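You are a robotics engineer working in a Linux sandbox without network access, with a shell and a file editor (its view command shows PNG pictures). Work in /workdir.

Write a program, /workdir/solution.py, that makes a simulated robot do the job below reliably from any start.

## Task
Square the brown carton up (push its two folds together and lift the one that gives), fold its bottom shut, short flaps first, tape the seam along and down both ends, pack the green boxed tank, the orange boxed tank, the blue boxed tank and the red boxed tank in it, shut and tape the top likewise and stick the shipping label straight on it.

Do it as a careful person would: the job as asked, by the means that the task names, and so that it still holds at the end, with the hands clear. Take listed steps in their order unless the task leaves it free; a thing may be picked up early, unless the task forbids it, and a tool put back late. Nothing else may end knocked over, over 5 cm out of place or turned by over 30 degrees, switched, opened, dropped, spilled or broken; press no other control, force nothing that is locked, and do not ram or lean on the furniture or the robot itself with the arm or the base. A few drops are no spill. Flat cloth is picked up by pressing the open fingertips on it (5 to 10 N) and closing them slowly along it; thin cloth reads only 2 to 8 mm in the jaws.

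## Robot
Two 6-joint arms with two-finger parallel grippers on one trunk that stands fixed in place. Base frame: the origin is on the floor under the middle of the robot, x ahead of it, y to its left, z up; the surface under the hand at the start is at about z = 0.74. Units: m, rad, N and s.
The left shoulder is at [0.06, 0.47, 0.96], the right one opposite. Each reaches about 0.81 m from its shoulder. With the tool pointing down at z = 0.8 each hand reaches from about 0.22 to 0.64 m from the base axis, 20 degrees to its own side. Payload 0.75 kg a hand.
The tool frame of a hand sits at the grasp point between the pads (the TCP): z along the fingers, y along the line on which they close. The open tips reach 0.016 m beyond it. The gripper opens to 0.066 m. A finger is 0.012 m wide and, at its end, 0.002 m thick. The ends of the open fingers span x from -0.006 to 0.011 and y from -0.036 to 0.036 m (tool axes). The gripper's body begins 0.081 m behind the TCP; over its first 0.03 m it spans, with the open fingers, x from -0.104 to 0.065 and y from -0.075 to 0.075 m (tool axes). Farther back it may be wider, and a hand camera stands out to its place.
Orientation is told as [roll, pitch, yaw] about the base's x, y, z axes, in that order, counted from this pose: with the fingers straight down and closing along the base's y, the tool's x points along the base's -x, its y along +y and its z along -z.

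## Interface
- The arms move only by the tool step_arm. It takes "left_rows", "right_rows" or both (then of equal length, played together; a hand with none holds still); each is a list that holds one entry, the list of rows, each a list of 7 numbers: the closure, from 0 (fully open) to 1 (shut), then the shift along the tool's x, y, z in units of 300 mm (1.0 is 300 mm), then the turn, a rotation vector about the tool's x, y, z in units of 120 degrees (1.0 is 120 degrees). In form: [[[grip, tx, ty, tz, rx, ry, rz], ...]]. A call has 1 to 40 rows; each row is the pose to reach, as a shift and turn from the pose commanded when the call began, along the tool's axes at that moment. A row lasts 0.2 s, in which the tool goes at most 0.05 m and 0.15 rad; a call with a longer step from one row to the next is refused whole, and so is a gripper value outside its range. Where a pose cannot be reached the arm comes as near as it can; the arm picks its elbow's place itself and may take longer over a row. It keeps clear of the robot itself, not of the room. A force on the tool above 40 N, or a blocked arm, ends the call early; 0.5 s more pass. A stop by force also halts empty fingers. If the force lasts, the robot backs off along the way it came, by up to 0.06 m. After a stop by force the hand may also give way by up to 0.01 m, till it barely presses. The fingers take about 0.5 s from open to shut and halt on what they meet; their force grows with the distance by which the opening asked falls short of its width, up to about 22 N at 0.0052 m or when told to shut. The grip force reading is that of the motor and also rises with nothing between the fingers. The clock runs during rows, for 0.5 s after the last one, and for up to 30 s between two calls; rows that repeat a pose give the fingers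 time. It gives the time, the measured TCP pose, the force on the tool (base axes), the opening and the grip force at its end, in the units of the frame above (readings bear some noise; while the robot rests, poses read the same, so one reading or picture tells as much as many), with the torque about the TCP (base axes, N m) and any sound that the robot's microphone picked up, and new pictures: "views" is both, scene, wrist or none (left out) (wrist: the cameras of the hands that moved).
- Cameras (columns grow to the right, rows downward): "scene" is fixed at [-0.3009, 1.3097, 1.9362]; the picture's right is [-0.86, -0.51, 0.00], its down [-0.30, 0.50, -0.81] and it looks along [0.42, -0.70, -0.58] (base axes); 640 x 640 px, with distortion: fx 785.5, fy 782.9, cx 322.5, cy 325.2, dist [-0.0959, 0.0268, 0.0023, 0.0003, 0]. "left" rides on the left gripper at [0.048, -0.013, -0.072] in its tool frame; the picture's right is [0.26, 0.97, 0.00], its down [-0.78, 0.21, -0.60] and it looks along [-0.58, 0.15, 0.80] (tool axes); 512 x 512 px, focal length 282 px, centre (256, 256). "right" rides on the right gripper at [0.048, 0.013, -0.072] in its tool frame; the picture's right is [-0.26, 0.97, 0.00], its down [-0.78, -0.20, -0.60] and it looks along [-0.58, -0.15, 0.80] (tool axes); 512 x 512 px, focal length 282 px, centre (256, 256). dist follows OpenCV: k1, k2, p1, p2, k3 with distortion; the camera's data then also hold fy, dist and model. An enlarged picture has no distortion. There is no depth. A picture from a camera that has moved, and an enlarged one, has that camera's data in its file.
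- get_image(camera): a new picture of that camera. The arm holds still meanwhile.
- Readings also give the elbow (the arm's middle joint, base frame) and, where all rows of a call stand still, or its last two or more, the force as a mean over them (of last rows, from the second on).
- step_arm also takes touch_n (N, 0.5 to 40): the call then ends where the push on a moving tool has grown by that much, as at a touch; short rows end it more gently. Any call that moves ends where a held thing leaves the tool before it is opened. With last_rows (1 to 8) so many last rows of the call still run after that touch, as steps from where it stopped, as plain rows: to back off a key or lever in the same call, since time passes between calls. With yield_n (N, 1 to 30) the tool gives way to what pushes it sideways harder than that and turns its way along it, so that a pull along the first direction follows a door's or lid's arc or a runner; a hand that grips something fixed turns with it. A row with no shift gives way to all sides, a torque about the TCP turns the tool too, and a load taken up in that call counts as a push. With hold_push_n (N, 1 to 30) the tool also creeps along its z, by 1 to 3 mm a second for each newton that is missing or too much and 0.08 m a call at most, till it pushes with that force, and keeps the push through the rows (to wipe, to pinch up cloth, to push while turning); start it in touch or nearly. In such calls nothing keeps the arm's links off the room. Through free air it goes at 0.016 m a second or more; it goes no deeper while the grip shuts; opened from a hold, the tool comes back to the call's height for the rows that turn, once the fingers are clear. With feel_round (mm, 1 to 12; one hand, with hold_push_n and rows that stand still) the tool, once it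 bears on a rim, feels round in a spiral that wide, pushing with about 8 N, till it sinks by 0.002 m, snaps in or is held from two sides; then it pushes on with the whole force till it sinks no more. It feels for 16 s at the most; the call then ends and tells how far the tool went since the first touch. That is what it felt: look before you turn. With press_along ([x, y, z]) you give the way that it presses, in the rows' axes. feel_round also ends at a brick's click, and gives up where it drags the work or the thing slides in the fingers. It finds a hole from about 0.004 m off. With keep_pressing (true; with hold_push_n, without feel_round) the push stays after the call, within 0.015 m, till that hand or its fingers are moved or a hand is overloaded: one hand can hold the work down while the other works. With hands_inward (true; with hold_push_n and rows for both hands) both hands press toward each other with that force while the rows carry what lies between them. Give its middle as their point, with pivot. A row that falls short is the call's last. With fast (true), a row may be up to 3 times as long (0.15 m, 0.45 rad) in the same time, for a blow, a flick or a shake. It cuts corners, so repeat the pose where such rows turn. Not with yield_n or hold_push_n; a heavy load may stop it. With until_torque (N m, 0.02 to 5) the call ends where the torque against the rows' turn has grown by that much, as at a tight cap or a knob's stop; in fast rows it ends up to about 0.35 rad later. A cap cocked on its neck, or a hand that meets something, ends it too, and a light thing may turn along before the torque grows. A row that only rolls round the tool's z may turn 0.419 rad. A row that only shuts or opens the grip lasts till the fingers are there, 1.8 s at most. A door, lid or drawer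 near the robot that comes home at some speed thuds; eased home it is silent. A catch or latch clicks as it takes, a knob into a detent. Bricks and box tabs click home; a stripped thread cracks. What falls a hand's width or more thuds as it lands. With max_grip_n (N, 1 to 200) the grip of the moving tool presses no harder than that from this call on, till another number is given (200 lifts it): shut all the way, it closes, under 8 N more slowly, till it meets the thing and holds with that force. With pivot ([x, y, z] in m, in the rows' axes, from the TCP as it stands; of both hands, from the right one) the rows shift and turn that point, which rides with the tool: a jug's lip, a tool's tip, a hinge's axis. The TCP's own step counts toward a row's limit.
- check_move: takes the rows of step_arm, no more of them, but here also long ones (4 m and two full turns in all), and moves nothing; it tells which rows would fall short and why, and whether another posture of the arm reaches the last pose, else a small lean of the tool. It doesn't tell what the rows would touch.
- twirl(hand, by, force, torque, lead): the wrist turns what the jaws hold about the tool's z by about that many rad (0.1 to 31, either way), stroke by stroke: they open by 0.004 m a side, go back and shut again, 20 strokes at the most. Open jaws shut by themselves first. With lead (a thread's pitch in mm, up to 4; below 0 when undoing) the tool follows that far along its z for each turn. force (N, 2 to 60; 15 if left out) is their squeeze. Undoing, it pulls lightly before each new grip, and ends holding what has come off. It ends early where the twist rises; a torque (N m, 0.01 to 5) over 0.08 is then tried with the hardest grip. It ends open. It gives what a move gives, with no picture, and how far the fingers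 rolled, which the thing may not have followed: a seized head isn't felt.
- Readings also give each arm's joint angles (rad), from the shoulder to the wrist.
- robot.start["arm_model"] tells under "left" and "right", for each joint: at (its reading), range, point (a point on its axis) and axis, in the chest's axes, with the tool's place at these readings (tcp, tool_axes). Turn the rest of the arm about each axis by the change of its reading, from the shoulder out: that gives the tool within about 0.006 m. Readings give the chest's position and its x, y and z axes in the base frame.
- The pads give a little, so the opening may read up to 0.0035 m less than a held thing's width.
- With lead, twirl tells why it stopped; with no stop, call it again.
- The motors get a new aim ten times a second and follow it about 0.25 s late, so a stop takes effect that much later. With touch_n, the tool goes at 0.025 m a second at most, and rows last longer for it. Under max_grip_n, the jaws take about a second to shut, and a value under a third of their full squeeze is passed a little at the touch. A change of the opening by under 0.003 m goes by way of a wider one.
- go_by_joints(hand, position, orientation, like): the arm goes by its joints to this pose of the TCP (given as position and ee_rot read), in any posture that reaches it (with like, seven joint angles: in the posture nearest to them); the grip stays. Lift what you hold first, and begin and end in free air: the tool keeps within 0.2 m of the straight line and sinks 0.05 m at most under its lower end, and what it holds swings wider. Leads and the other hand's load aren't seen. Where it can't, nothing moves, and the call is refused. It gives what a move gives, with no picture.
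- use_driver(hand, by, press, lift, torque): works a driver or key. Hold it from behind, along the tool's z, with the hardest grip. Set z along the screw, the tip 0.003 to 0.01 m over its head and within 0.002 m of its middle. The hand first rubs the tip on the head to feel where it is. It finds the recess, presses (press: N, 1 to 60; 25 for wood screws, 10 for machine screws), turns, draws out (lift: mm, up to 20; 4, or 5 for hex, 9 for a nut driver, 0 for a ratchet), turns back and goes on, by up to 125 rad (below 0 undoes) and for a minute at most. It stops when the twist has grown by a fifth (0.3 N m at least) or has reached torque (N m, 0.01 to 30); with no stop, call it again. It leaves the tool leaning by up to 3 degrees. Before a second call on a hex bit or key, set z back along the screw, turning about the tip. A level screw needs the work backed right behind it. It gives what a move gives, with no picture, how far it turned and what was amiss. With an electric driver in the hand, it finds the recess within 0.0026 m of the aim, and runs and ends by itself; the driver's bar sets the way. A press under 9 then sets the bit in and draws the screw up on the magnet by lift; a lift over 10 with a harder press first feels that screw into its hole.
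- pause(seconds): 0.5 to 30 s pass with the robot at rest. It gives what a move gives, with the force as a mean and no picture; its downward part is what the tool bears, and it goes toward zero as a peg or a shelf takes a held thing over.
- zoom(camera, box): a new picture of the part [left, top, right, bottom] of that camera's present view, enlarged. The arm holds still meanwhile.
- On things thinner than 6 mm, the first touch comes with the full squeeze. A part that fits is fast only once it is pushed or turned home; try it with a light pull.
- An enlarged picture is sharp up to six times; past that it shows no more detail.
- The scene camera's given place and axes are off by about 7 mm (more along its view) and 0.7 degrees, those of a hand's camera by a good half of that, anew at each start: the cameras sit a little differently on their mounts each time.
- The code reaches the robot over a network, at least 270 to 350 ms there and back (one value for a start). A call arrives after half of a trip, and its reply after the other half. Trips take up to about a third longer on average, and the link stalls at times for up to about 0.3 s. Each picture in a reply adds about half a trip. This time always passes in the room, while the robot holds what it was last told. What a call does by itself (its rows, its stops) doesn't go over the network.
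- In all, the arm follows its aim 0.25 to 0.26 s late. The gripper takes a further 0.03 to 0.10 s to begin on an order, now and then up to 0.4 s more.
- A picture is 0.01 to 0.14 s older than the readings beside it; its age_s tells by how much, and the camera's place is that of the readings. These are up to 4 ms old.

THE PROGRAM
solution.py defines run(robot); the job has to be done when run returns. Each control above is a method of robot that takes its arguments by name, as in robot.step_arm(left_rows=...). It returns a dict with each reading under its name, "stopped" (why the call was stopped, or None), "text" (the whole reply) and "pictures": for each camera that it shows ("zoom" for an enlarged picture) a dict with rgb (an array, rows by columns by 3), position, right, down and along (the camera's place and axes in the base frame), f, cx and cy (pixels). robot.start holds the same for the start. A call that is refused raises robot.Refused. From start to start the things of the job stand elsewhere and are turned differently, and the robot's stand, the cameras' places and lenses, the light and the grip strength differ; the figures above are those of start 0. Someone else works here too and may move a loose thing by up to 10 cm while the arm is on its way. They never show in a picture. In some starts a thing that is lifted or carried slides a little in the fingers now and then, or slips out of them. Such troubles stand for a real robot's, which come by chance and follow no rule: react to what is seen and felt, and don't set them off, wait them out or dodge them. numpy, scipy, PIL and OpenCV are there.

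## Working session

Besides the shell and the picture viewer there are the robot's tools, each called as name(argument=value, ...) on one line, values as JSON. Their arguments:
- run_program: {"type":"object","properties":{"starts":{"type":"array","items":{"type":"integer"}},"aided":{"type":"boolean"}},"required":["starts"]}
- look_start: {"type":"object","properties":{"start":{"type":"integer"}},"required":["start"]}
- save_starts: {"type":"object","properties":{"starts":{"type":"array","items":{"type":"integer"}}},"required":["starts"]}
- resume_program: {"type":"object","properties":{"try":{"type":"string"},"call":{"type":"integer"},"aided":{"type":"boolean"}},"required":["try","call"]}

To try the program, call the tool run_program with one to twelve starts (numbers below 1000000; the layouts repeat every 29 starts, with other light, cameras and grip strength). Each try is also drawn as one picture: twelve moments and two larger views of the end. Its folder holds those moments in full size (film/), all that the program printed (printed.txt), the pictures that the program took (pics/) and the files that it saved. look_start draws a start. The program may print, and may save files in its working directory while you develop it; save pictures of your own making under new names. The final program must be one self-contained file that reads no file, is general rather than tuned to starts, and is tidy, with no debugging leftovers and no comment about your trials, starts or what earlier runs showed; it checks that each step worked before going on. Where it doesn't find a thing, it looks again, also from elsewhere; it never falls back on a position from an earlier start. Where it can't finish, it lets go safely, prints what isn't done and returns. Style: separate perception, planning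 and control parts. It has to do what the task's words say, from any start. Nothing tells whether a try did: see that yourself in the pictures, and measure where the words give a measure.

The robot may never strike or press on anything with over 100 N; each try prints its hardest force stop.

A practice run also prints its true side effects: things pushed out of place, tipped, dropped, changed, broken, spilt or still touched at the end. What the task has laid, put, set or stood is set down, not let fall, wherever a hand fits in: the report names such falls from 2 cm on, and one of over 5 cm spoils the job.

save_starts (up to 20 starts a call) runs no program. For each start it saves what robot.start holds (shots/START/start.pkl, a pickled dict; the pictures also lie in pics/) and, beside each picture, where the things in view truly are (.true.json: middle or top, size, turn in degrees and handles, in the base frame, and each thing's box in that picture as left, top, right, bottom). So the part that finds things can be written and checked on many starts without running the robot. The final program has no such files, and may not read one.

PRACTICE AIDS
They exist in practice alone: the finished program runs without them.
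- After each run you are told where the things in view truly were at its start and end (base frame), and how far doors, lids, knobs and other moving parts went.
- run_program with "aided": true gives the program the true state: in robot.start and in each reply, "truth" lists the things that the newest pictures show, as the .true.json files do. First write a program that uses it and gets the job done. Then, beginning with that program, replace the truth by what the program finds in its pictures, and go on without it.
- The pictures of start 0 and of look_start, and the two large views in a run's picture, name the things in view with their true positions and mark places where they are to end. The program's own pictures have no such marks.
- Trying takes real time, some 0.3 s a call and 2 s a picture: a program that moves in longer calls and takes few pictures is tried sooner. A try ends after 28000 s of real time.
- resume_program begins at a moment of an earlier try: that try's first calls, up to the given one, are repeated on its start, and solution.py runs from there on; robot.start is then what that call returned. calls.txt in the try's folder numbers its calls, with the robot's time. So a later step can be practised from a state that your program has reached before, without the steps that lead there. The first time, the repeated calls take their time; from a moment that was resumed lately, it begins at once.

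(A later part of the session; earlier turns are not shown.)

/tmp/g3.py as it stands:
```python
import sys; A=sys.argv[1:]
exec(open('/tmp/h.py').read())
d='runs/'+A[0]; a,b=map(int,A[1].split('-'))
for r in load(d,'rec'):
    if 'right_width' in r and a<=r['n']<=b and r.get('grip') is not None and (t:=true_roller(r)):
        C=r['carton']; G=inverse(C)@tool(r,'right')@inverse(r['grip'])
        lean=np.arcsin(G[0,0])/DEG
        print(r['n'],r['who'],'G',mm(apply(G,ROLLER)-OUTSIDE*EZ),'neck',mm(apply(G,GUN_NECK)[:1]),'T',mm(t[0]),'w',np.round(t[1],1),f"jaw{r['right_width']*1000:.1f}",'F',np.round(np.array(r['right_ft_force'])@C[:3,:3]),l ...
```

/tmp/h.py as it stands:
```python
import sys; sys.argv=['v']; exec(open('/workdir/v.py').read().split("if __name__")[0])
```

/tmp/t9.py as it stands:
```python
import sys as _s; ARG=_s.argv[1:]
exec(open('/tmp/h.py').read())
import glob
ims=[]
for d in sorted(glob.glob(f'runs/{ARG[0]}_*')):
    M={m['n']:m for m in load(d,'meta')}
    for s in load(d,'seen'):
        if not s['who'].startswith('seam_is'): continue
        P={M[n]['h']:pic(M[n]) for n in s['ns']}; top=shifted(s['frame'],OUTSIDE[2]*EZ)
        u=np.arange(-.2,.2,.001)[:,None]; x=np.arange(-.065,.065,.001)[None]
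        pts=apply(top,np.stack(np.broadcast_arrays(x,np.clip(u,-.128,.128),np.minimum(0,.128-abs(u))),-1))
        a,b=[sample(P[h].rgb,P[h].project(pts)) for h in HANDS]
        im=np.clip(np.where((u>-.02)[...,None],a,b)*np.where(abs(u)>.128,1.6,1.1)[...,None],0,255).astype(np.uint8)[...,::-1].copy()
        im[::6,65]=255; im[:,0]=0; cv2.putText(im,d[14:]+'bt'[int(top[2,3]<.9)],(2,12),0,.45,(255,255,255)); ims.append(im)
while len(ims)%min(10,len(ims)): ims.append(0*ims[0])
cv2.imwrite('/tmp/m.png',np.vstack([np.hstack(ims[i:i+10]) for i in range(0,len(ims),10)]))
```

run_program(starts=[92,95,97,100,101,102,103,104,105], aided=true)

```text
start 92: the program ran to its end; ended at 1097 s after 501 calls; force stops 0; side effects: none; picture: runs/069_start92/film.png
truly, at the start (base frame, m): brown carton middle [0.362, 0.092, 0.742], turned -88.0 degrees; boxed tank middle [0.36, 0.294, 0.761], turned -15.0 degrees; brown carton inside top [0.317, 0.09, 0.823], turned -88.0 degrees; boxed tank middle [0.354, 0.436, 0.761], turned 13.0 degrees; boxed tank middle [0.508, 0.273, 0.761], turned -9.0 degrees; boxed tank middle [0.491, 0.422, 0.761], turned 113.0 degrees; shipping label middle [0.473, -0.457, 0.815], turned -103.0 degrees; brown carton front bottom flap middle [0.271, 0.088, 0.742], turned to 0.0 degrees (shut 90.0, open 0.0); brown carton back bottom flap middle [0.277, -0.071, 0.751], turned to 0.0 degrees (shut 90.0, open 0.0); brown carton left bottom flap middle [0.273, 0.134, 0.748], turned to 0.0 degrees (shut 90.0, open 0.0); brown carton back wall middle [0.369, -0.067, 0.751], turned to 178.0 degrees (shut 90.0, open 0.0); brown carton left wall middle [0.36, 0.137, 0.748], turned to 2.0 degrees (shut 90.0, open 0.0); brown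 carton front top flap middle [0.453, 0.096, 0.742], turned to 0.0 degrees (shut 90.0, open 0.0); brown carton back top flap middle [0.46, -0.064, 0.751], turned to 0.0 degrees (shut 90.0, open 0.0); brown carton left top flap middle [0.447, 0.141, 0.748], turned to 0.0 degrees (shut 90.0, open 0.0); leaflet middle [0.684, 0.26, 0.873], turned -90.0 degrees
truly, at the end (base frame, m): brown carton middle [0.343, -0.129, 0.792], turned 136.0 degrees; shipping label middle [0.391, -0.113, 0.845], turned 44.0 degrees; brown carton right top flap middle [0.338, -0.009, 0.839], turned to 89.9 degrees (shut 90.0, open 0.0); brown carton front top flap middle [0.372, -0.099, 0.843], turned to 90.2 degrees (shut 90.0, open 0.0); brown carton back top flap middle [0.429, -0.04, 0.843], turned to 90.1 degrees (shut 90.0, open 0.0); brown carton left top flap middle [0.462, -0.13, 0.839], turned to 89.9 degrees (shut 90.0, open 0.0); brown carton right wall middle [0.309, 0.019, 0.792], turned to 89.7 degrees (shut 90.0, open 0.0); brown carton back wall middle [0.457, -0.011, 0.792], turned to 90.3 degrees (shut 90.0, open 0.0); brown carton left wall middle [0.491, -0.158, 0.792], turned to 89.7 degrees (shut 90.0, open 0.0); red tape gun middle [0.509, -0.307, 0.769], turned -3.0 degrees; label feeder middle [0.498, -0.463, 0.777], turned -103.0 degrees
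truly, parts that move: brown carton front bottom flap turns from 90 (shut) to 0 (open) degrees: 0 at the start, -1.5 to 90.3 on the way, 90 at the end; brown carton back bottom flap turns from 90 (shut) to 0 (open) degrees: 0 at the start, -0.7 to 90.3 on the way, 90 at the end; brown carton left bottom flap turns from 90 (shut) to 0 (open) degrees: 0 at the start, 0 to 125.5 on the way, 89.7 at the end; brown carton back wall turns from 90 (shut) to 0 (open) degrees: 178 at the start, 45 to 178 on the way, 90.3 at the end; brown carton left wall turns from 90 (shut) to 0 (open) degrees: 2 at the start, 2 to 135 on the way, 89.7 at the end; brown carton front top flap turns from 90 (shut) to 0 (open) degrees: 0 at the start, -33.1 to 90.3 on the way, 90.2 at the end; brown carton back top flap turns from 90 (shut) to 0 (open) degrees: 0 at the start, -32.7 to 90.3 on the way, 90.1 at the end; brown carton left top flap turns from 90 (shut) to 0 (open) degrees: 0 at the start, 0 to 125.5 on the way, 89.9 at the end

start 95: the program ran to its end; ended at 1107 s after 508 calls; force stops 0; side effects: none; picture: runs/069_start95/film.png
truly, at the start (base frame, m): brown carton middle [0.447, 0.009, 0.742], turned -87.0 degrees; boxed tank middle [0.431, 0.225, 0.761], turned 111.0 degrees; brown carton inside top [0.402, 0.007, 0.823], turned -87.0 degrees; boxed tank middle [0.407, 0.37, 0.761], turned 93.0 degrees; boxed tank middle [0.564, 0.234, 0.761], turned 20.0 degrees; boxed tank middle [0.511, 0.363, 0.761], turned -92.0 degrees; shipping label middle [0.677, -0.507, 0.815], turned -104.0 degrees; brown carton front bottom flap middle [0.355, 0.004, 0.742], turned to 0.0 degrees (shut 90.0, open 0.0); brown carton back bottom flap middle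 [0.364, -0.155, 0.751], turned to 0.0 degrees (shut 90.0, open 0.0); brown carton left bottom flap middle [0.357, 0.05, 0.748], turned to 0.0 degrees (shut 90.0, open 0.0); brown carton left wall middle [0.444, 0.054, 0.748], turned to 2.0 degrees (shut 90.0, open 0.0); brown carton back wall middle [0.455, -0.15, 0.751], turned to 178.0 degrees (shut 90.0, open 0.0); brown carton left top flap middle [0.531, 0.059, 0.748], turned to 0.0 degrees (shut 90.0, open 0.0); brown carton front top flap middle [0.538, 0.014, 0.742], turned to 0.0 degrees (shut 90.0, open 0.0); brown carton back top flap middle [0.546, -0.145, 0.751], turned to 0.0 degrees (shut 90.0, open 0.0)
truly, at the end (base frame, m): brown carton middle [0.37, -0.132, 0.792], turned 137.0 degrees; shipping label middle [0.415, -0.113, 0.845], turned 47.0 degrees; brown carton right top flap middle [0.361, -0.011, 0.839], turned to 89.9 degrees (shut 90.0, open 0.0); brown carton back top flap middle [0.449, -0.038, 0.843], turned to 90.0 degrees (shut 90.0, open 0.0); brown carton front top flap middle [0.398, -0.103, 0.843], turned to 90.2 degrees (shut 90.0, open 0.0); brown carton left top flap middle [0.485, -0.13, 0.839], turned to 89.9 degrees (shut 90.0, open 0.0); brown carton right wall middle [0.33, 0.016, 0.792], turned to 87.6 degrees (shut 90.0, open 0.0); brown carton back wall middle [0.476, -0.008, 0.792], turned to 92.4 degrees (shut 90.0, open 0.0); brown carton left wall middle [0.516, -0.156, 0.792], turned to 87.6 degrees (shut 90.0, open 0.0)
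truly, parts that move: brown carton front bottom flap turns from 90 (shut) to 0 (open) degrees: 0 at the start, -1.4 to 90.3 on the way, 90 at the end; brown carton back bottom flap turns from 90 (shut) to 0 (open) degrees: 0 at the start, 0 to 90.3 on the way, 90 at the end; brown carton left bottom flap turns from 90 (shut) to 0 (open) degrees: 0 at the start, -0.4 to 126.2 on the way, 89.7 at the end; brown carton left wall turns from 90 (shut) to 0 (open) degrees: 2 at the start, 2 to 135 on the way, 87.6 at the end; brown carton back wall turns from 90 (shut) to 0 (open) degrees: 178 at the start, 45 to 178 on the way, 92.4 at the end; brown carton left top flap turns from 90 (shut) to 0 (open) degrees: 0 at the start, 0 to 124.8 on the way, 89.9 at the end; brown carton front top flap turns from 90 (shut) to 0 (open) degrees: 0 at the start, -33.8 to 90.3 on the way, 90.2 at the end; brown carton back top flap turns from 90 (shut) to 0 (open) degrees: 0 at the start, -32.2 to 90.3 on the way, 90 at the end

start 97: the program ran to its end; ended at 1214 s after 571 calls; force stops 0; side effects: none; picture: runs/069_start97/film.png
truly, at the start (base frame, m): brown carton middle [0.444, -0.12, 0.742], turned -80.0 degrees; boxed tank middle [0.363, 0.107, 0.761], turned 116.0 degrees; brown carton inside top [0.4, -0.128, 0.823], turned -80.0 degrees; boxed tank middle [0.339, 0.251, 0.761], turned 113.0 degrees; boxed tank middle [0.51, 0.085, 0.761], turned -20.0 degrees; boxed tank middle [0.501, 0.21, 0.761], turned -116.0 degrees; shipping label middle [0.66, -0.533, 0.815], turned -85.0 degrees; brown carton left bottom flap middle [0.35, -0.091, 0.748], turned to 0.0 degrees (shut 90.0, open 0.0); brown carton left wall middle [0.436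, -0.075, 0.748], turned to 2.0 degrees (shut 90.0, open 0.0); brown carton front bottom flap middle [0.354, -0.136, 0.742], turned to 0.0 degrees (shut 90.0, open 0.0); brown carton left top flap middle [0.522, -0.06, 0.748], turned to 0.0 degrees (shut 90.0, open 0.0); brown carton back bottom flap middle [0.381, -0.293, 0.751], turned to 0.0 degrees (shut 90.0, open 0.0); leaflet middle [0.684, 0.11, 0.873], turned -90.0 degrees; brown carton front top flap middle [0.534, -0.104, 0.742], turned to 0.0 degrees (shut 90.0, open 0.0); brown carton back wall middle [0.471, -0.277, 0.751], turned to 178.0 degrees (shut 90.0, open 0.0); spray mask middle [0.375, 0.47, 0.754], turned -89.0 degrees
truly, at the end (base frame, m): brown carton middle [0.351, -0.131, 0.792], turned 137.0 degrees; shipping label middle [0.395, -0.108, 0.845], turned 47.0 degrees; brown carton right top flap middle [0.342, -0.01, 0.839], turned to 89.9 degrees (shut 90.0, open 0.0); brown carton front top flap middle [0.379, -0.102, 0.843], turned to 90.2 degrees (shut 90.0, open 0.0); brown carton back top flap middle [0.43, -0.037, 0.843], turned to 90.1 degrees (shut 90.0, open 0.0); brown carton left top flap middle [0.467, -0.129, 0.839], turned to 89.9 degrees (shut 90.0, open 0.0); brown carton right wall middle [0.311, 0.017, 0.792], turned to 87.7 degrees (shut 90.0, open 0.0); brown carton back wall middle [0.457, -0.007, 0.792], turned to 92.3 degrees (shut 90.0, open 0.0); brown carton left wall middle [0.497, -0.155, 0.792], turned to 87.7 degrees (shut 90.0, open 0.0); leaflet middle [0.684, 0.11, 0.873], turned -90.0 degrees; red tape gun middle [0.433, -0.493, 0.769], turned -16.0 degrees
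truly, parts that move: brown carton left bottom flap turns from 90 (shut) to 0 (open) degrees: 0 at the start, -0.3 to 126.9 on the way, 89.7 at the end; brown carton left wall turns from 90 (shut) to 0 (open) degrees: 2 at the start, 2 to 135 on the way, 87.7 at the end; brown carton front bottom flap turns from 90 (shut) to 0 (open) degrees: 0 at the start, -1.4 to 90.3 on the way, 90 at the end; brown carton left top flap turns from 90 (shut) to 0 (open) degrees: 0 at the start, 0 to 125.5 on the way, 89.9 at the end; brown carton back bottom flap turns from 90 (shut) to 0 (open) degrees: 0 at the start, -0.1 to 90.3 on the way, 90 at the end; brown carton front top flap turns from 90 (shut) to 0 (open) degrees: 0 at the start, -34 to 90.3 on the way, 90.2 at the end; brown carton back wall turns from 90 (shut) to 0 (open) degrees: 178 at the start, 45 to 178 on the way, 92.3 at the end; brown carton back top flap turns from 90 (shut) to 0 (open) degrees: 0 at the start, -34.4 to 90.3 on the way, 90.1 at the end

start 100: the program ran to its end; ended at 1134 s after 538 calls; force stops 0; side effects: none; picture: runs/069_start100/film.png
truly, at the start (base frame, m): brown carton middle [0.423, -0.003, 0.742], turned -87.0 degrees; boxed tank middle [0.368, 0.202, 0.761], turned 86.0 degrees; brown carton inside top [0.379, -0.005, 0.823], turned -87.0 degrees; boxed tank middle [0.348, 0.344, 0.761], turned 31.0 degrees; boxed tank middle [0.499, 0.198, 0.761], turned 163.0 degrees; boxed tank middle [0.463, 0.34, 0.761], turned -90.0 degrees; shipping label middle [0.466, -0.521, 0.815], turned -85.0 degrees; brown carton front bottom flap middle [0.332, -0.007, 0.742], turned to 0.0 degrees (shut 90.0, open 0.0); leaflet middle [0.686, 0.22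, 0.873], turned -90.0 degrees; brown carton left bottom flap middle [0.334, 0.038, 0.748], turned to 0.0 degrees (shut 90.0, open 0.0); brown carton back bottom flap middle [0.34, -0.167, 0.751], turned to 0.0 degrees (shut 90.0, open 0.0); spray mask middle [0.445, 0.57, 0.754], turned -88.0 degrees; spray mask middle [0.515, 0.57, 0.754], turned -92.0 degrees; spray mask middle [0.375, 0.57, 0.754], turned -89.0 degrees; brown carton left wall middle [0.421, 0.042, 0.748], turned to 2.0 degrees (shut 90.0, open 0.0); brown carton back wall middle [0.431, -0.163, 0.751], turned to 178.0 degrees (shut 90.0, open 0.0)
truly, at the end (base frame, m): brown carton middle [0.353, -0.137, 0.792], turned 137.0 degrees; shipping label middle [0.393, -0.113, 0.845], turned 47.0 degrees; brown carton right top flap middle [0.343, -0.015, 0.839], turned to 89.9 degrees (shut 90.0, open 0.0); brown carton front top flap middle [0.38, -0.107, 0.843], turned to 90.2 degrees (shut 90.0, open 0.0); brown carton back top flap middle [0.431, -0.042, 0.843], turned to 90.1 degrees (shut 90.0, open 0.0); brown carton left top flap middle [0.468, -0.134, 0.839], turned to 89.9 degrees (shut 90.0, open 0.0); brown carton right wall middle [0.313, 0.012, 0.792], turned to 87.6 degrees (shut 90.0, open 0.0); brown carton back wall middle [0.459, -0.012, 0.792], turned to 92.4 degrees (shut 90.0, open 0.0); brown carton left wall middle [0.499, -0.161, 0.792], turned to 87.6 degrees (shut 90.0, open 0.0); red tape gun middle [0.487, -0.347, 0.769], turned -4.0 degrees; label feeder middle [0.492, -0.519, 0.777], turned -85.0 degrees
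truly, parts that move: brown carton front bottom flap turns from 90 (shut) to 0 (open) degrees: 0 at the start, -1.3 to 90.3 on the way, 90 at the end; brown carton left bottom flap turns from 90 (shut) to 0 (open) degrees: 0 at the start, -0.2 to 126.2 on the way, 89.7 at the end; brown carton back bottom flap turns from 90 (shut) to 0 (open) degrees: 0 at the start, -0.2 to 90.3 on the way, 90 at the end; brown carton left wall turns from 90 (shut) to 0 (open) degrees: 2 at the start, 2 to 135 on the way, 87.6 at the end; brown carton back wall turns from 90 (shut) to 0 (open) degrees: 178 at the start, 45 to 178 on the way, 92.4 at the end; brown carton left top flap turns from 90 (shut) to 0 (open) degrees: 0 at the start, -0.2 to 123.3 on the way, 89.9 at the end; brown carton front top flap turns from 90 (shut) to 0 (open) degrees: 0 at the start, -34 to 90.3 on the way, 90.2 at the end; brown carton back top flap turns from 90 (shut) to 0 (open) degrees: 0 at the start, -31.9 to 90.3 on the way, 90.1 at the end

start 101: the program ran to its end; ended at 517 s after 247 calls; force stops 0; side effects: none; picture: runs/069_start101/film.png
truly, at the start (base frame, m): brown carton middle [0.359, 0.076, 0.742], turned -89.0 degrees; boxed tank middle [0.346, 0.295, 0.761], turned 71.0 degrees; brown carton inside top [0.314, 0.075, 0.823], turned -89.0 degrees; boxed tank middle [0.351, 0.457, 0.761], turned 101.0 degrees; boxed tank middle [0.47, 0.277, 0.761], turned 11.0 degrees; boxed tank middle [0.518, 0.433, 0.761], turned -92.0 degrees; shipping label middle [0.613, -0.47, 0.815], turned -94.0 degrees; brown carton back wall middle [0.361, -0.084, 0.751], turned to 178.0 degrees (shut 90.0, open 0.0); brown carton back bottom flap middle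 [0.27, -0.085, 0.751], turned to 0.0 degrees (shut 90.0, open 0.0); brown carton back top flap middle [0.452, -0.083, 0.751], turned to 0.0 degrees (shut 90.0, open 0.0); brown carton left wall middle [0.359, 0.121, 0.748], turned to 2.0 degrees (shut 90.0, open 0.0); brown carton front bottom flap middle [0.268, 0.075, 0.742], turned to 0.0 degrees (shut 90.0, open 0.0); brown carton front top flap middle [0.45, 0.077, 0.742], turned to 0.0 degrees (shut 90.0, open 0.0); brown carton left bottom flap middle [0.271, 0.12, 0.748], turned to 0.0 degrees (shut 90.0, open 0.0); brown carton left top flap middle [0.446, 0.122, 0.748], turned to 0.0 degrees (shut 90.0, open 0.0); leaflet middle [0.684, 0.26, 0.873], turned -90.0 degrees
truly, at the end (base frame, m): brown carton middle [0.349, -0.117, 0.871], turned -43.0 degrees; boxed tank middle [0.393, 0.354, 0.761], turned 16.0 degrees; brown carton inside top [0.404, -0.057, 0.916], turned -43.0 degrees; boxed tank middle [0.351, 0.457, 0.761], turned 101.0 degrees; boxed tank middle [0.47, 0.277, 0.761], turned 11.0 degrees; boxed tank middle [0.518, 0.433, 0.761], turned -92.0 degrees; shipping label middle [0.613, -0.47, 0.815], turned -94.0 degrees; red tape gun middle [0.67, -0.315, 0.789], turned 139.0 degrees; brown carton right wall middle [0.497, -0.143, 0.871], turned to 89.9 degrees (shut 90.0, open 0.0); brown carton right bottom flap middle [0.467, -0.116, 0.92], turned to 87.3 degrees (shut 90.0, open 0.0); label feeder middle [0.639, -0.472, 0.777], turned -94.0 degrees; brown carton right top flap middle [0.497, -0.142, 0.784], turned to 1.4 degrees (shut 90.0, open 0.0); brown carton left bottom flap middle [0.341, 0.001, 0.92], turned to 87.3 degrees (shut 90.0, open 0.0); brown carton front bottom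 flap middle [0.37, -0.094, 0.947], turned to 51.6 degrees (shut 90.0, open 0.0); brown carton left wall middle [0.311, 0.029, 0.871], turned to 89.9 degrees (shut 90.0, open 0.0); brown carton back bottom flap middle [0.438, -0.021, 0.947], turned to 52.2 degrees (shut 90.0, open 0.0)
truly, parts that move: brown carton back wall turns from 90 (shut) to 0 (open) degrees: 178 at the start, 45 to 178 on the way, 90.1 at the end; brown carton back bottom flap turns from 90 (shut) to 0 (open) degrees: 0 at the start, -0.7 to 90.3 on the way, 52.2 at the end; brown carton back top flap turns from 90 (shut) to 0 (open) degrees: 0 at the start, -1.5 to 6.2 on the way, -0.2 at the end; brown carton left wall turns from 90 (shut) to 0 (open) degrees: 2 at the start, 2 to 135 on the way, 89.9 at the end; brown carton front bottom flap turns from 90 (shut) to 0 (open) degrees: 0 at the start, -1.6 to 89.4 on the way, 51.6 at the end; brown carton front top flap turns from 90 (shut) to 0 (open) degrees: 0 at the start, 0 to 1.8 on the way, 1.1 at the end; brown carton left bottom flap turns from 90 (shut) to 0 (open) degrees: 0 at the start, 0 to 125.9 on the way, 87.3 at the end; brown carton left top flap turns from 90 (shut) to 0 (open) degrees: 0 at the start, -0.2 to 0 on the way, -0.2 at the end
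Setback: a hand has lost what it held.
Setback: the gun isn't to be seen.
Setback: the gun isn't to be seen.
Setback: the gun isn't to be seen.

start 102: the program ran to its end; ended at 1085 s after 522 calls; force stops 0; side effects: none; picture: runs/069_start102/film.png
truly, at the start (base frame, m): brown carton middle [0.465, -0.042, 0.742], turned -91.0 degrees; boxed tank middle [0.406, 0.229, 0.761], turned 169.0 degrees; brown carton inside top [0.421, -0.041, 0.823], turned -91.0 degrees; boxed tank middle [0.364, 0.344, 0.761], turned 10.0 degrees; boxed tank middle [0.547, 0.175, 0.761], turned -3.0 degrees; boxed tank middle [0.512, 0.34, 0.761], turned -6.0 degrees; shipping label middle [0.605, -0.55, 0.815], turned -90.0 degrees; brown carton front bottom flap middle [0.374, -0.04, 0.742], turned to 0.0 degrees (shut 90.0, open 0.0); brown carton left bottom flap middle [0.379, 0.005, 0.748], turned to 0.0 degrees (shut 90.0, open 0.0); brown carton back bottom flap middle [0.372, -0.2, 0.751], turned to 0.0 degrees (shut 90.0, open 0.0); brown carton left wall middle [0.466, 0.004, 0.748], turned to 2.0 degrees (shut 90.0, open 0.0); brown carton back wall middle [0.464, -0.201, 0.751], turned to 178.0 degrees (shut 90.0, open 0.0); brown carton right bottom flap middle [0.376, -0.245, 0.745], turned to -0.0 degrees (shut 90.0, open 0.0); brown carton right wall middle [0.463, -0.247, 0.745], turned to 2.0 degrees (shut 90.0, open 0.0); brown carton front top flap middle [0.557, -0.043, 0.742], turned to 0.0 degrees (shut 90.0, open 0.0); brown carton left top flap middle [0.553, 0.003, 0.748], turned to 0.0 degrees (shut 90.0, open 0.0)
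truly, at the end (base frame, m): brown carton middle [0.352, -0.13, 0.792], turned 137.0 degrees; shipping label middle [0.395, -0.111, 0.845], turned 46.0 degrees; brown carton right top flap middle [0.343, -0.009, 0.839], turned to 89.9 degrees (shut 90.0, open 0.0); brown carton front top flap middle [0.38, -0.101, 0.843], turned to 90.2 degrees (shut 90.0, open 0.0); brown carton back top flap middle [0.432, -0.036, 0.843], turned to 90.1 degrees (shut 90.0, open 0.0); brown carton left top flap middle [0.468, -0.128, 0.839], turned to 89.9 degrees (shut 90.0, open 0.0); brown carton right wall middle [0.313, 0.018, 0.792], turned to 87.9 degrees (shut 90.0, open 0.0); brown carton back wall middle [0.459, -0.007, 0.792], turned to 92.1 degrees (shut 90.0, open 0.0); brown carton left wall middle [0.499, -0.155, 0.792], turned to 87.9 degrees (shut 90.0, open 0.0); red tape gun middle [0.512, -0.41, 0.769], turned -7.0 degrees
truly, parts that move: brown carton front bottom flap turns from 90 (shut) to 0 (open) degrees: 0 at the start, -1.4 to 90.3 on the way, 90 at the end; brown carton left bottom flap turns from 90 (shut) to 0 (open) degrees: 0 at the start, 0 to 126.7 on the way, 89.7 at the end; brown carton back bottom flap turns from 90 (shut) to 0 (open) degrees: 0 at the start, 0 to 90.3 on the way, 90 at the end; brown carton left wall turns from 90 (shut) to 0 (open) degrees: 2 at the start, 2 to 135 on the way, 87.9 at the end; brown carton back wall turns from 90 (shut) to 0 (open) degrees: 178 at the start, 45 to 178 on the way, 92.1 at the end; brown carton right bottom flap turns from 90 (shut) to 0 (open) degrees: -0 at the start, -0 to 127.2 on the way, 89.7 at the end; brown carton right wall turns from 90 (shut) to 0 (open) degrees: 2 at the start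, 2 to 135 on the way, 87.9 at the end; brown carton front top flap turns from 90 (shut) to 0 (open) degrees: 0 at the start, -33.9 to 90.3 on the way, 90.2 at the end

start 103: the program ran to its end; ended at 1590 s after 739 calls; force stops 1, the hardest at 41 N; side effects: none; picture: runs/069_start103/film.png
truly, at the start (base frame, m): brown carton middle [0.358, 0.056, 0.742], turned -76.0 degrees; boxed tank middle [0.357, 0.273, 0.761], turned -12.0 degrees; brown carton inside top [0.314, 0.045, 0.823], turned -76.0 degrees; boxed tank middle [0.366, 0.408, 0.761], turned 89.0 degrees; boxed tank middle [0.498, 0.264, 0.761], turned 5.0 degrees; boxed tank middle [0.497, 0.388, 0.761], turned -107.0 degrees; shipping label middle [0.592, -0.463, 0.815], turned -100.0 degrees; brown carton back wall middle [0.396, -0.099, 0.751], turned to 178.0 degrees (shut 90.0, open 0.0); brown carton back bottom flap middle [0.307, -0.121, 0.751], turned to 0.0 degrees (shut 90.0, open 0.0); brown carton front bottom flap middle [0.269, 0.034, 0.742], turned to 0.0 degrees (shut 90.0, open 0.0); brown carton back top flap middle [0.484, -0.078, 0.751], turned to 0.0 degrees (shut 90.0, open 0.0); brown carton left wall middle [0.347, 0.1, 0.748], turned to 2.0 degrees (shut 90.0, open 0.0); brown carton left bottom flap middle [0.262, 0.079, 0.748], turned to 0.0 degrees (shut 90.0, open 0.0); brown carton front top flap middle [0.446, 0.078, 0.742], turned to 0.0 degrees (shut 90.0, open 0.0); brown carton left top flap middle [0.432, 0.12, 0.748], turned to 0.0 degrees (shut 90.0, open 0.0); red tape gun middle [0.492, -0.287, 0.769], turned 1.0 degrees
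truly, at the end (base frame, m): brown carton middle [0.367, -0.132, 0.792], turned 135.0 degrees; shipping label middle [0.592, -0.463, 0.815], turned -100.0 degrees; red tape gun middle [0.503, -0.291, 0.769], turned -6.0 degrees; brown carton left top flap middle [0.482, -0.133, 0.839], turned to 89.9 degrees (shut 90.0, open 0.0); brown carton left wall middle [0.513, -0.16, 0.792], turned to 87.6 degrees (shut 90.0, open 0.0); brown carton right top flap middle [0.362, -0.01, 0.839], turned to 89.9 degrees (shut 90.0, open 0.0); brown carton right wall middle [0.332, 0.018, 0.792], turned to 87.6 degrees (shut 90.0, open 0.0); brown carton front top flap middle [0.395, -0.103, 0.843], turned to 90.0 degrees (shut 90.0, open 0.0); label feeder middle [0.618, -0.468, 0.777], turned -100.0 degrees; brown carton back top flap middle [0.449, -0.04, 0.843], turned to 90.2 degrees (shut 90.0, open 0.0); brown carton back wall middle [0.477, -0.011, 0.792], turned to 92.4 degrees (shut 90.0, open 0.0); leaflet middle [0.684, 0.26, 0.873], turned -90.0 degrees
truly, parts that move: brown carton back wall turns from 90 (shut) to 0 (open) degrees: 178 at the start, 45 to 178 on the way, 92.4 at the end; brown carton back bottom flap turns from 90 (shut) to 0 (open) degrees: 0 at the start, -0.1 to 90.3 on the way, 90 at the end; brown carton front bottom flap turns from 90 (shut) to 0 (open) degrees: 0 at the start, -1.3 to 90.3 on the way, 90 at the end; brown carton back top flap turns from 90 (shut) to 0 (open) degrees: 0 at the start, -33.2 to 90.3 on the way, 90.2 at the end; brown carton left wall turns from 90 (shut) to 0 (open) degrees: 2 at the start, 2 to 135 on the way, 87.6 at the end; brown carton left bottom flap turns from 90 (shut) to 0 (open) degrees: 0 at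 the start, 0 to 126.1 on the way, 89.7 at the end; brown carton front top flap turns from 90 (shut) to 0 (open) degrees: 0 at the start, -33.3 to 90.3 on the way, 90 at the end; brown carton left top flap turns from 90 (shut) to 0 (open) degrees: 0 at the start, 0 to 125.1 on the way, 89.9 at the end
Setback: stopped in row 1 (left hand): the force on the tool passed its limit at 41 N (the readings are from after the stop); the commanded pose is now the measured one.

start 104: the program ran to its end; ended at 1142 s after 543 calls; force stops 0; side effects: none; picture: runs/069_start104/film.png
truly, at the start (base frame, m): brown carton middle [0.388, 0.067, 0.742], turned -97.0 degrees; boxed tank middle [0.338, 0.277, 0.761], turned -7.0 degrees; brown carton inside top [0.344, 0.073, 0.823], turned -97.0 degrees; boxed tank middle [0.332, 0.389, 0.761], turned 172.0 degrees; boxed tank middle [0.479, 0.264, 0.761], turned -25.0 degrees; boxed tank middle [0.476, 0.402, 0.761], turned 106.0 degrees; shipping label middle [0.599, -0.458, 0.815], turned -85.0 degrees; brown carton back wall middle [0.369, -0.091, 0.751], turned to 178.0 degrees (shut 90.0, open 0.0); brown carton back bottom flap middle [0.278, -0.08, 0.751], turned to 0.0 degrees (shut 90.0, open 0.0); brown carton back top flap middle [0.459, -0.103, 0.751], turned to 0.0 degrees (shut 90.0, open 0.0); brown carton front bottom flap middle [0.298, 0.079, 0.742], turned to 0.0 degrees (shut 90.0, open 0.0); brown carton left wall middle [0.394, 0.112, 0.748], turned to 2.0 degrees (shut 90.0, open 0.0); brown carton left bottom flap middle [0.307, 0.123, 0.748], turned to 0.0 degrees (shut 90.0, open 0.0); brown carton front top flap middle [0.479, 0.056, 0.742], turned to 0.0 degrees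 (shut 90.0, open 0.0); brown carton left top flap middle [0.481, 0.101, 0.748], turned to 0.0 degrees (shut 90.0, open 0.0); leaflet middle [0.687, 0.26, 0.873], turned -90.0 degrees
truly, at the end (base frame, m): brown carton middle [0.344, -0.12, 0.792], turned 138.0 degrees; shipping label middle [0.39, -0.102, 0.845], turned 48.0 degrees; brown carton right top flap middle [0.334, -0.001, 0.839], turned to 89.8 degrees (shut 90.0, open 0.0); brown carton back top flap middle [0.425, -0.028, 0.843], turned to 90.1 degrees (shut 90.0, open 0.0); brown carton front top flap middle [0.371, -0.09, 0.843], turned to 90.1 degrees (shut 90.0, open 0.0); brown carton left top flap middle [0.462, -0.117, 0.839], turned to 89.8 degrees (shut 90.0, open 0.0); brown carton right wall middle [0.304, 0.026, 0.792], turned to 89.4 degrees (shut 90.0, open 0.0); brown carton back wall middle [0.452, 0.002, 0.792], turned to 90.6 degrees (shut 90.0, open 0.0); brown carton left wall middle [0.492, -0.144, 0.792], turned to 89.4 degrees (shut 90.0, open 0.0); red tape gun middle [0.551, -0.3, 0.769], turned 1.0 degrees
truly, parts that move: brown carton back wall turns from 90 (shut) to 0 (open) degrees: 178 at the start, 45 to 178 on the way, 90.6 at the end; brown carton back bottom flap turns from 90 (shut) to 0 (open) degrees: 0 at the start, 0 to 90.3 on the way, 90 at the end; brown carton back top flap turns from 90 (shut) to 0 (open) degrees: 0 at the start, -34.2 to 90.3 on the way, 90.1 at the end; brown carton front bottom flap turns from 90 (shut) to 0 (open) degrees: 0 at the start, -1.3 to 90.3 on the way, 90 at the end; brown carton left wall turns from 90 (shut) to 0 (open) degrees: 2 at the start, 2 to 135 on the way, 89.4 at the end; brown carton left bottom flap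 turns from 90 (shut) to 0 (open) degrees: 0 at the start, 0 to 126.7 on the way, 89.7 at the end; brown carton front top flap turns from 90 (shut) to 0 (open) degrees: 0 at the start, -34.2 to 90.3 on the way, 90.1 at the end; brown carton left top flap turns from 90 (shut) to 0 (open) degrees: 0 at the start, 0 to 126.4 on the way, 89.8 at the end
Setback: a hand has lost what it held.

start 105: the program ran to its end; ended at 1214 s after 562 calls; force stops 0; side effects: none; picture: runs/069_start105/film.png
truly, at the start (base frame, m): brown carton middle [0.413, -0.104, 0.742], turned -71.0 degrees; boxed tank middle [0.314, 0.117, 0.761], turned 139.0 degrees; brown carton inside top [0.371, -0.118, 0.823], turned -71.0 degrees; boxed tank middle [0.35, 0.261, 0.761], turned -52.0 degrees; boxed tank middle [0.487, 0.116, 0.761], turned 8.0 degrees; boxed tank middle [0.5, 0.227, 0.761], turned -97.0 degrees; shipping label middle [0.54, -0.617, 0.815], turned -83.0 degrees; brown carton front bottom flap middle [0.327, -0.134, 0.742], turned to 0.0 degrees (shut 90.0, open 0.0); brown carton back bottom flap middle [0.38, -0.285, 0.751], turned to 0.0 degrees (shut 90.0, open 0.0); brown carton left bottom flap middle [0.315, -0.09, 0.748], turned to 0.0 degrees (shut 90.0, open 0.0); brown carton back wall middle [0.466, -0.254, 0.751], turned to 178.0 degrees (shut 90.0, open 0.0); brown carton left wall middle [0.398, -0.061, 0.748], turned to 2.0 degrees (shut 90.0, open 0.0); brown carton front top flap middle [0.499, -0.073, 0.742], turned to 0.0 degrees (shut 90.0, open 0.0); brown carton back top flap middle [0.552, -0.224, 0.751], turned to 0.0 degrees (shut 90.0, open 0.0); brown carton left top flap middle [0.48, -0.032, 0.748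], turned to 0.0 degrees (shut 90.0, open 0.0); red tape gun middle [0.453, -0.442, 0.769], turned -5.0 degrees
truly, at the end (base frame, m): brown carton middle [0.346, -0.137, 0.792], turned 138.0 degrees; shipping label middle [0.392, -0.115, 0.845], turned 48.0 degrees; brown carton right top flap middle [0.336, -0.016, 0.839], turned to 89.9 degrees (shut 90.0, open 0.0); brown carton back top flap middle [0.425, -0.043, 0.843], turned to 90.1 degrees (shut 90.0, open 0.0); brown carton front top flap middle [0.373, -0.107, 0.843], turned to 90.2 degrees (shut 90.0, open 0.0); brown carton left top flap middle [0.462, -0.134, 0.839], turned to 89.9 degrees (shut 90.0, open 0.0); brown carton right wall middle [0.305, 0.01, 0.792], turned to 88.3 degrees (shut 90.0, open 0.0); brown carton back wall middle [0.452, -0.013, 0.792], turned to 91.7 degrees (shut 90.0, open 0.0); brown carton left wall middle [0.493, -0.16, 0.792], turned to 88.3 degrees (shut 90.0, open 0.0); red tape gun middle [0.46, -0.451, 0.769], turned -12.0 degrees; leaflet middle [0.682, 0.09, 0.873], turned -89.0 degrees
truly, parts that move: brown carton front bottom flap turns from 90 (shut) to 0 (open) degrees: 0 at the start, -1.7 to 90.3 on the way, 90 at the end; brown carton back bottom flap turns from 90 (shut) to 0 (open) degrees: 0 at the start, 0 to 90.3 on the way, 90 at the end; brown carton left bottom flap turns from 90 (shut) to 0 (open) degrees: 0 at the start, 0 to 126.9 on the way, 89.7 at the end; brown carton back wall turns from 90 (shut) to 0 (open) degrees: 178 at the start, 45 to 178 on the way, 91.7 at the end; brown carton left wall turns from 90 (shut) to 0 (open) degrees: 2 at the start, 2 to 135 on the way, 88.3 at the end; brown carton front top flap turns from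 90 (shut) to 0 (open) degrees: 0 at the start, -33.9 to 90.3 on the way, 90.2 at the end; brown carton back top flap turns from 90 (shut) to 0 (open) degrees: 0 at the start, -33.4 to 90.3 on the way, 90.1 at the end; brown carton left top flap turns from 90 (shut) to 0 (open) degrees: 0 at the start, 0 to 125.2 on the way, 89.9 at the end
```

```bash
cd /workdir; ./v.py log 069 | tail -120
```

```text
100 | S0@0 | S1@39 edge 250 | S2@117 | S3@170 | S4@234 | S5@264 | S6@373 | S7@422 | S8@485 | S9@538
101 | S0@0 | S1@37 edge 250 | S2@98 | S3@151 | SETBACK 172 a hand has lost what it held tape_seam:456 run_tape:429 lead:423 | SETBACK 204 the gun isn't to be seen tape_seam:455 take_gun:364 find:75 | SETBACK 224 the gun isn't to be seen tape_seam:455 take_gun:364 find:75 | SETBACK 244 the gun isn't to be seen tape_seam:455 take_gun:364 find:75 | FAIL 247 Trouble("the tape doesn't cover the seam") tape_seam:460
102 | S0@0 | S1@37 edge 295 | S2@106 | S3@159 | S4@220 | S5@250 | S6@362 | S7@411 | S8@475 | S9@522
103 | S0@0 | S1@37 edge 245 | SETBACK 45 stopped in row 1 (left hand): the force on the tool passed its limit a clear_work_area:574 take_tank:534 grip_tank:526 | S2@128 | S3@181 | S4@250 | S5@280 | S6@392 | S7@441 | FAIL 739 Trouble("the tape doesn't cover the seam") tape_seam:460
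104 | S0@0 | S1@37 edge 250 | S2@91 | S3@144 | SETBACK 159 a hand has lost what it held tape_seam:455 take_gun:382 | S4@237 | S5@267 | S6@377 | S7@426 | S8@489 | S9@543
105 | S0@0 | S1@37 edge 255 | S2@146 | S3@199 | S4@262 | S5@292 | S6@399 | S7@448 | S8@513 | S9@562
92 | S0@0 | S1@37 edge 255 | S2@90 | S3@143 | S4@206 | S5@236 | S6@340 | S7@389 | S8@451 | S9@501
95 | S0@0 | S1@37 edge 340 | S2@88 | S3@141 | S4@203 | S5@233 | S6@341 | S7@390 | S8@453 | S9@508
97 | S0@0 | S1@37 edge 250 | S2@148 | S3@201 | S4@261 | S5@291 | S6@401 | S7@450 | S8@517 | S9@571
```

```bash
cd /workdir; sed -n 125,170p src/7_job.py; sed -n 355,470p src/7_job.py
```

```text
            things[name] = model(())[::2], seen.frame
        frames, agreeing = calibrate(rig.arms, pictures + wide["left"] + wide["right"], things, [10, 6])
        if min(agreeing.values()) < 7:
            raise Trouble("the arms can't be calibrated on what the cameras show")
        self.edge, self.obstacles = table_edge(pictures), {}
        self.note_carton(frames.pop("carton"), flat_parts(()))
        for name, frame in frames.items():
            self.note(name, frame)


def let_go(bench):
    """Back both hands off and put down what they hold; what has slipped out is expected below the hand."""
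    rig = bench.rig
    for arm in rig.arms.values():
        if arm.has_lost_load:
            bench.note(arm.held, level(arm.tool @ inverse(arm.grip), bench.places[arm.held][2, 3]))
            arm.carry(None)
    for hand, arm in rig.arms.items():
        for offset in (0.05 * EZ - 0.02 * arm.goal[:3, 2], 0.04 * unit(SHOULDER[hand] + 0.5 * EZ - arm.tip)):
            with suppress(Trouble):
                rig.shift({hand: offset}, speed=0.05, push=NO_PUSH)
                break
    if rig["right"].held == "gun":
        put_gun_back(bench)
    if rig["left"].held:
        set_tank_down(bench, bench.places[rig["left"].held])
    rig["right"].carry(None)
    rig.set_jaws(left=FULL_OPENING, right=FULL_OPENING)


@contextmanager
def recovering(bench):
    """If there is trouble, free the hands for another try."""
    try:
        yield
    except Trouble as trouble:
        print(f"Setback: {trouble}.")
        let_go(bench)


def slide_flat_carton(bench, angle, end):
    """Press the lying carton flat and drag it to a place."""
    rig, start, tops = bench.rig, bench.places["carton"], np.array([0.007, 0.009])
    on = partial(dragging_flat, far=comfort("left", [dragging_flat(start, tops, False)["left"]]) < 0.06)
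    bench.travel(on(start, tops + 0.03 + SHORT * sin(angle)))
    rig.move(on(start, tops), speed=0.03)
        raise Trouble("the flaps don't go down")
    bench.flaps[LONG_FLAPS] = 50


def take_gun(bench):
    """Grip the tape gun by its handle and raise it."""
    rig, expected = bench.rig, bench.places["gun"]
    rig.set_jaws(right=0.055)
    for _ in range(4):
        lying = bench.find("gun", gun_parts, ["right"], 62, 0.24, swing=1.2).frame
        bench.note("gun", lying)
        bench.gun_dip, way = plan_gun_grasp(lying, bench.blocks("gun")[1:])
        bench.travel({"right": way[0]}, rest=1)
        seen = locate(gun_parts, lying, [rig.picture("right")])
        if not seen.good or apart(seen.frame, lying)[0] < 0.012:
            break
        bench.note("gun", seen.frame)
    if bench.gun_home is None:
        bench.gun_home = blend(expected, lying, 0.5)
    rig.move({"right": way[1]}, speed=0.06)
    rig.settle("right")
    rig.set_jaws(right=0)
    if abs(rig["right"].width - 0.022) > 0.004:
        rig.set_jaws(right=0.055)
        raise Trouble("the jaws have missed the tape gun's handle")
    rig["right"].carry("gun", gun_grip(bench.gun_dip))
    del bench.obstacles["gun"]
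    rig.move({"right": way[2:]}, speed=0.1, spin=0.5)


def put_gun_back(bench):
    rig, way = bench.rig, plan_gun_grasp(bench.gun_home, bench.blocks()[1:], [bench.gun_dip])[1][::-1]
    bench.park("left")
    bench.travel({"right": way[0]})
    rig.move({"right": way[:-1]}, speed=0.08, spin=0.5)
    rig["right"].carry(None)
    rig.move({"right": way[-2]})
    rig.set_jaws(right=0.045)
    rig.move({"right": way[-1]})
    bench.note("gun", bench.gun_home)
    rig.set_jaws(right=FULL_OPENING)


def seen_grip(bench, top, grip):
    """The gun sags in the jaws as it is raised: show it to the left camera, and return the grip as it is."""
    rig = bench.rig
    bench.travel({"right": gun_on(top, -0.17, 0.07, 110) @ grip})
    neck = rig["right"].tool @ inverse(grip) @ pose(GUN_NECK)
    for aside in (0, 15, -15):
        pictures = bench.look(["left"], apply(top, (0, -0.17, 0.08)), 25, 0.26, azimuth=yaw_of(top) / DEG - 90 + aside)
        seen = fit(held_gun_parts, neck, np.zeros(0), [0.006, 0.0005, 0.002, 0.01, 0.03, 0.004], pictures, (20, 14, 9, 5, 3, 2))
        if seen.support > 0.45 and seen.count > 30:
            return pose(GUN_NECK) @ inverse(seen.frame) @ rig["right"].tool
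    raise Trouble("the tape gun isn't to be seen in the hand")


def run_tape(bench, carton):
    """Roll tape up the far end, along the seam and down the near end, and cut it."""
    top = top_of(carton)
    rig, planned, (across, ahead, _) = bench.rig, bench.rig["right"].grip, top[:3, :3].T
    grip = seen_grip(bench, top, planned)
    end, height = OUTSIDE[1] + ROLLER_RADIUS - 0.004, ROLLER_RADIUS - 0.002

    def tools(steps):
        return [within_reach("right", shifted(gun_on(top, *step), 0.003 * across) @ grip, apply(inverse(grip), ROLLER), np.sign(step[0]))
                for step in steps]

    def lead(*steps):
        rig.move({"right": tools(steps)}, speed=0.05, push=NO_PUSH)

    def roll(way, force, steps, run_out=()):
        rig.stroke("right", tools(steps), axes(way, x=across), force, tools(run_out))

    bench.travel({"left": holding_down(top, -0.003, 0.075, 0.07)})
    lead((-0.185, 0.02, 130), (-0.17, -0.055, 143))
    rig.move({"left": holding_down(top, -0.003, 0.075, 0.025)}, speed=0.05)
    rig.move({"left": holding_down(top, -0.002, 0.075, 0)}, speed=0.03, opening={"left": 0.04}, push={"left": -14 * EZ})
    roll(ahead, 4.3, [(-end, z, 143) for z in (-0.055, -0.04, -0.023, -0.006)], [(-end, 0.002, 143)])
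    lead((-end - 0.004, 0.015, 135), (-0.128, 0.022, 115), (-0.11, 0.018, 85))
    roll(-EZ, 6, [(y, height, 79) for y in (-0.109, -0.085, -0.055, -0.025)])
    rig.move({"left": holding_down(top, 0, 0.075, 0.04)}, speed=0.05, push=NO_PUSH, opening={"left": FULL_OPENING})
    bench.flaps[:4] = 90
    bench.note_standing_carton(carton)
    bench.travel({"left": holding_down(top, 0.062, 0.025, 0.025, 50, -160)})
    rig.move({"left": holding_down(top, 0.062, 0.025, 0, 50, -160)}, speed=0.03, push={"left": -12 * EZ})
    grip = blend(grip, planned, 0.3)
    roll(-EZ, 6, [(y, height, handle) for y, handle in ((-0.02, 79), (0.01, 78), (0.04, 77), (0.068, 73), (0.092, 66))],
         [(0.108, height, 58), (0.118, height, 50)])
    lead((0.132, 0.016, 40), (end + 0.009, 0.01, 28), (end + 0.01, -0.012, 20))
    roll(-ahead, 4.3, [(end, z, np.interp(top[2, 3] + z, (0.79, 0.83), (27, 20))) for z in (-0.012, -0.025, -0.04, -0.053)])
    lead((end + 0.004, -0.055, 45), (end + 0.006, -0.055, 60), (end + 0.014, -0.055, 80))
    lead((0.2, -0.055, 60), (0.24, -0.055, 60))
    rig.move({"left": holding_down(top, 0.08, 0.03, 0.03, 50, -160)}, speed=0.1, push=NO_PUSH)


def tape_seam(bench):
    """Tape the upper seam, and once more if the tape shows a gap."""
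    for _ in range(4):
        bring_carton(bench, bench.work_spot)
        with recovering(bench):
            take_gun(bench)
            run_tape(bench, bench.check_carton())
            put_gun_back(bench)
            if bench.seam_is_taped():
                return
    raise Trouble("the tape doesn't cover the seam")


def shut_flaps(bench):
    crease_short_flaps(bench)
    with recovering(bench):
        return fold_long_flaps(bench)
    return fold_long_flaps(bench)


def turn_over(bench):
```

```bash
cd /workdir; ./v.py calls 069:101 '151-180' rwfg; python3 /tmp/g3.py 069_start101 155-176
```

```text
# 101
151 353 R-8,-20,154 w66.0 F0,0,-3 G-17,30,239 w66.0  
153 69 R-242,-25,213 w66.0 F2,0,2 G-357,-85,89 w66.0  
156 362 R-237,-37,214 w55.0 F2,-2,1 G-349,-103,90 w55.0  
157 69 R-170,-217,31 w55.0 F-4,3,0 G-317,-214,-37 w55.0  
159 367 R-165,-219,-61 w55.0 F0,0,1 G-53,-268,-31 w55.0  
161 374 R-164,-217,-116 w55.0 F-2,0,3 G-53,-266,-86 w55.0  
163 375 R-163,-219,-114 w55.0 F0,0,-2 G-52,-268,-82 w55.0  
164 376 R-160,-218,-112 w21.8 F2,0,1 G-50,-265,-79 w21.8  
165 382 R-72,-216,134 w21.8 F6,-4,-5 G-81,-227,-103 w21.8 T-79,-224,-97 d1  
166 69 R-72,-216,134 w21.8 F5,-5,-4 G-81,-226,-103 w21.8 T-79,-224,-96 d1  
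168 401 R15,-263,277 w21.8 F1,-1,-7 G1,-171,65 w21.8 T4,-175,71 d0  
169 404 R15,-264,279 w21.8 F-1,-2,-7 G1,-172,66 w21.8 T4,-175,72 d0  
171 428 R15,-264,280 w21.8 F1,-1,-6 G1,-172,67 w21.8  
172 429 R14,-321,182 w0.0 F0,1,-2 G0,-179,12 w0.0 stopped in row 14 (right hand): the held thing lef thud
174 145 R-1,-326,237 w0.0 F-1,0,-3 G-87,-294,68 w0.0  
175 152 R-1,-326,239 w66.0 F2,-1,-1 G-88,-294,71 w66.0  
178 69 R-240,-38,212 w66.0 F3,-2,4 G-352,-105,89 w66.0  
165 take_gun:382 G -81,-227,-103 neck -72 T -79,-224,-97 w [-0.1  0.7  0.6] jaw21.8 F [ 6. -4. -5.] 25 t376.3  
166 find:69 G -81,-226,-103 neck -72 T -79,-224,-96 w [-0.1  0.6  0.9] jaw21.8 F [ 5. -5. -4.] 0 t377.5  
168 seen_grip:401 G 1,-171,65 neck 15 T 4,-175,71 w [-0.1  0.3  0.3] jaw21.8 F [ 1. -1. -7.] 8 t380.5  
169 seen_grip:404 G 1,-172,66 neck 15 T 4,-175,72 w [-0.   0.2  0.2] jaw21.8 F [-1. -2. -7.] 0 t383.0  
```

```bash
cd /workdir; python3 /tmp/t9.py 069; ls runs 2>/dev/null | tail -3; ls
```

```text
L_start7
L_start8
L_start9
camview.py
dry.py
ed.py
exp
last.sh
lint.py
loc.py
mk.py
mk.sh
mont.py
old
pics
runs
shots
show_truth.py
sim
solution.py
src
start0
two.sh
v.py
viz.py
```

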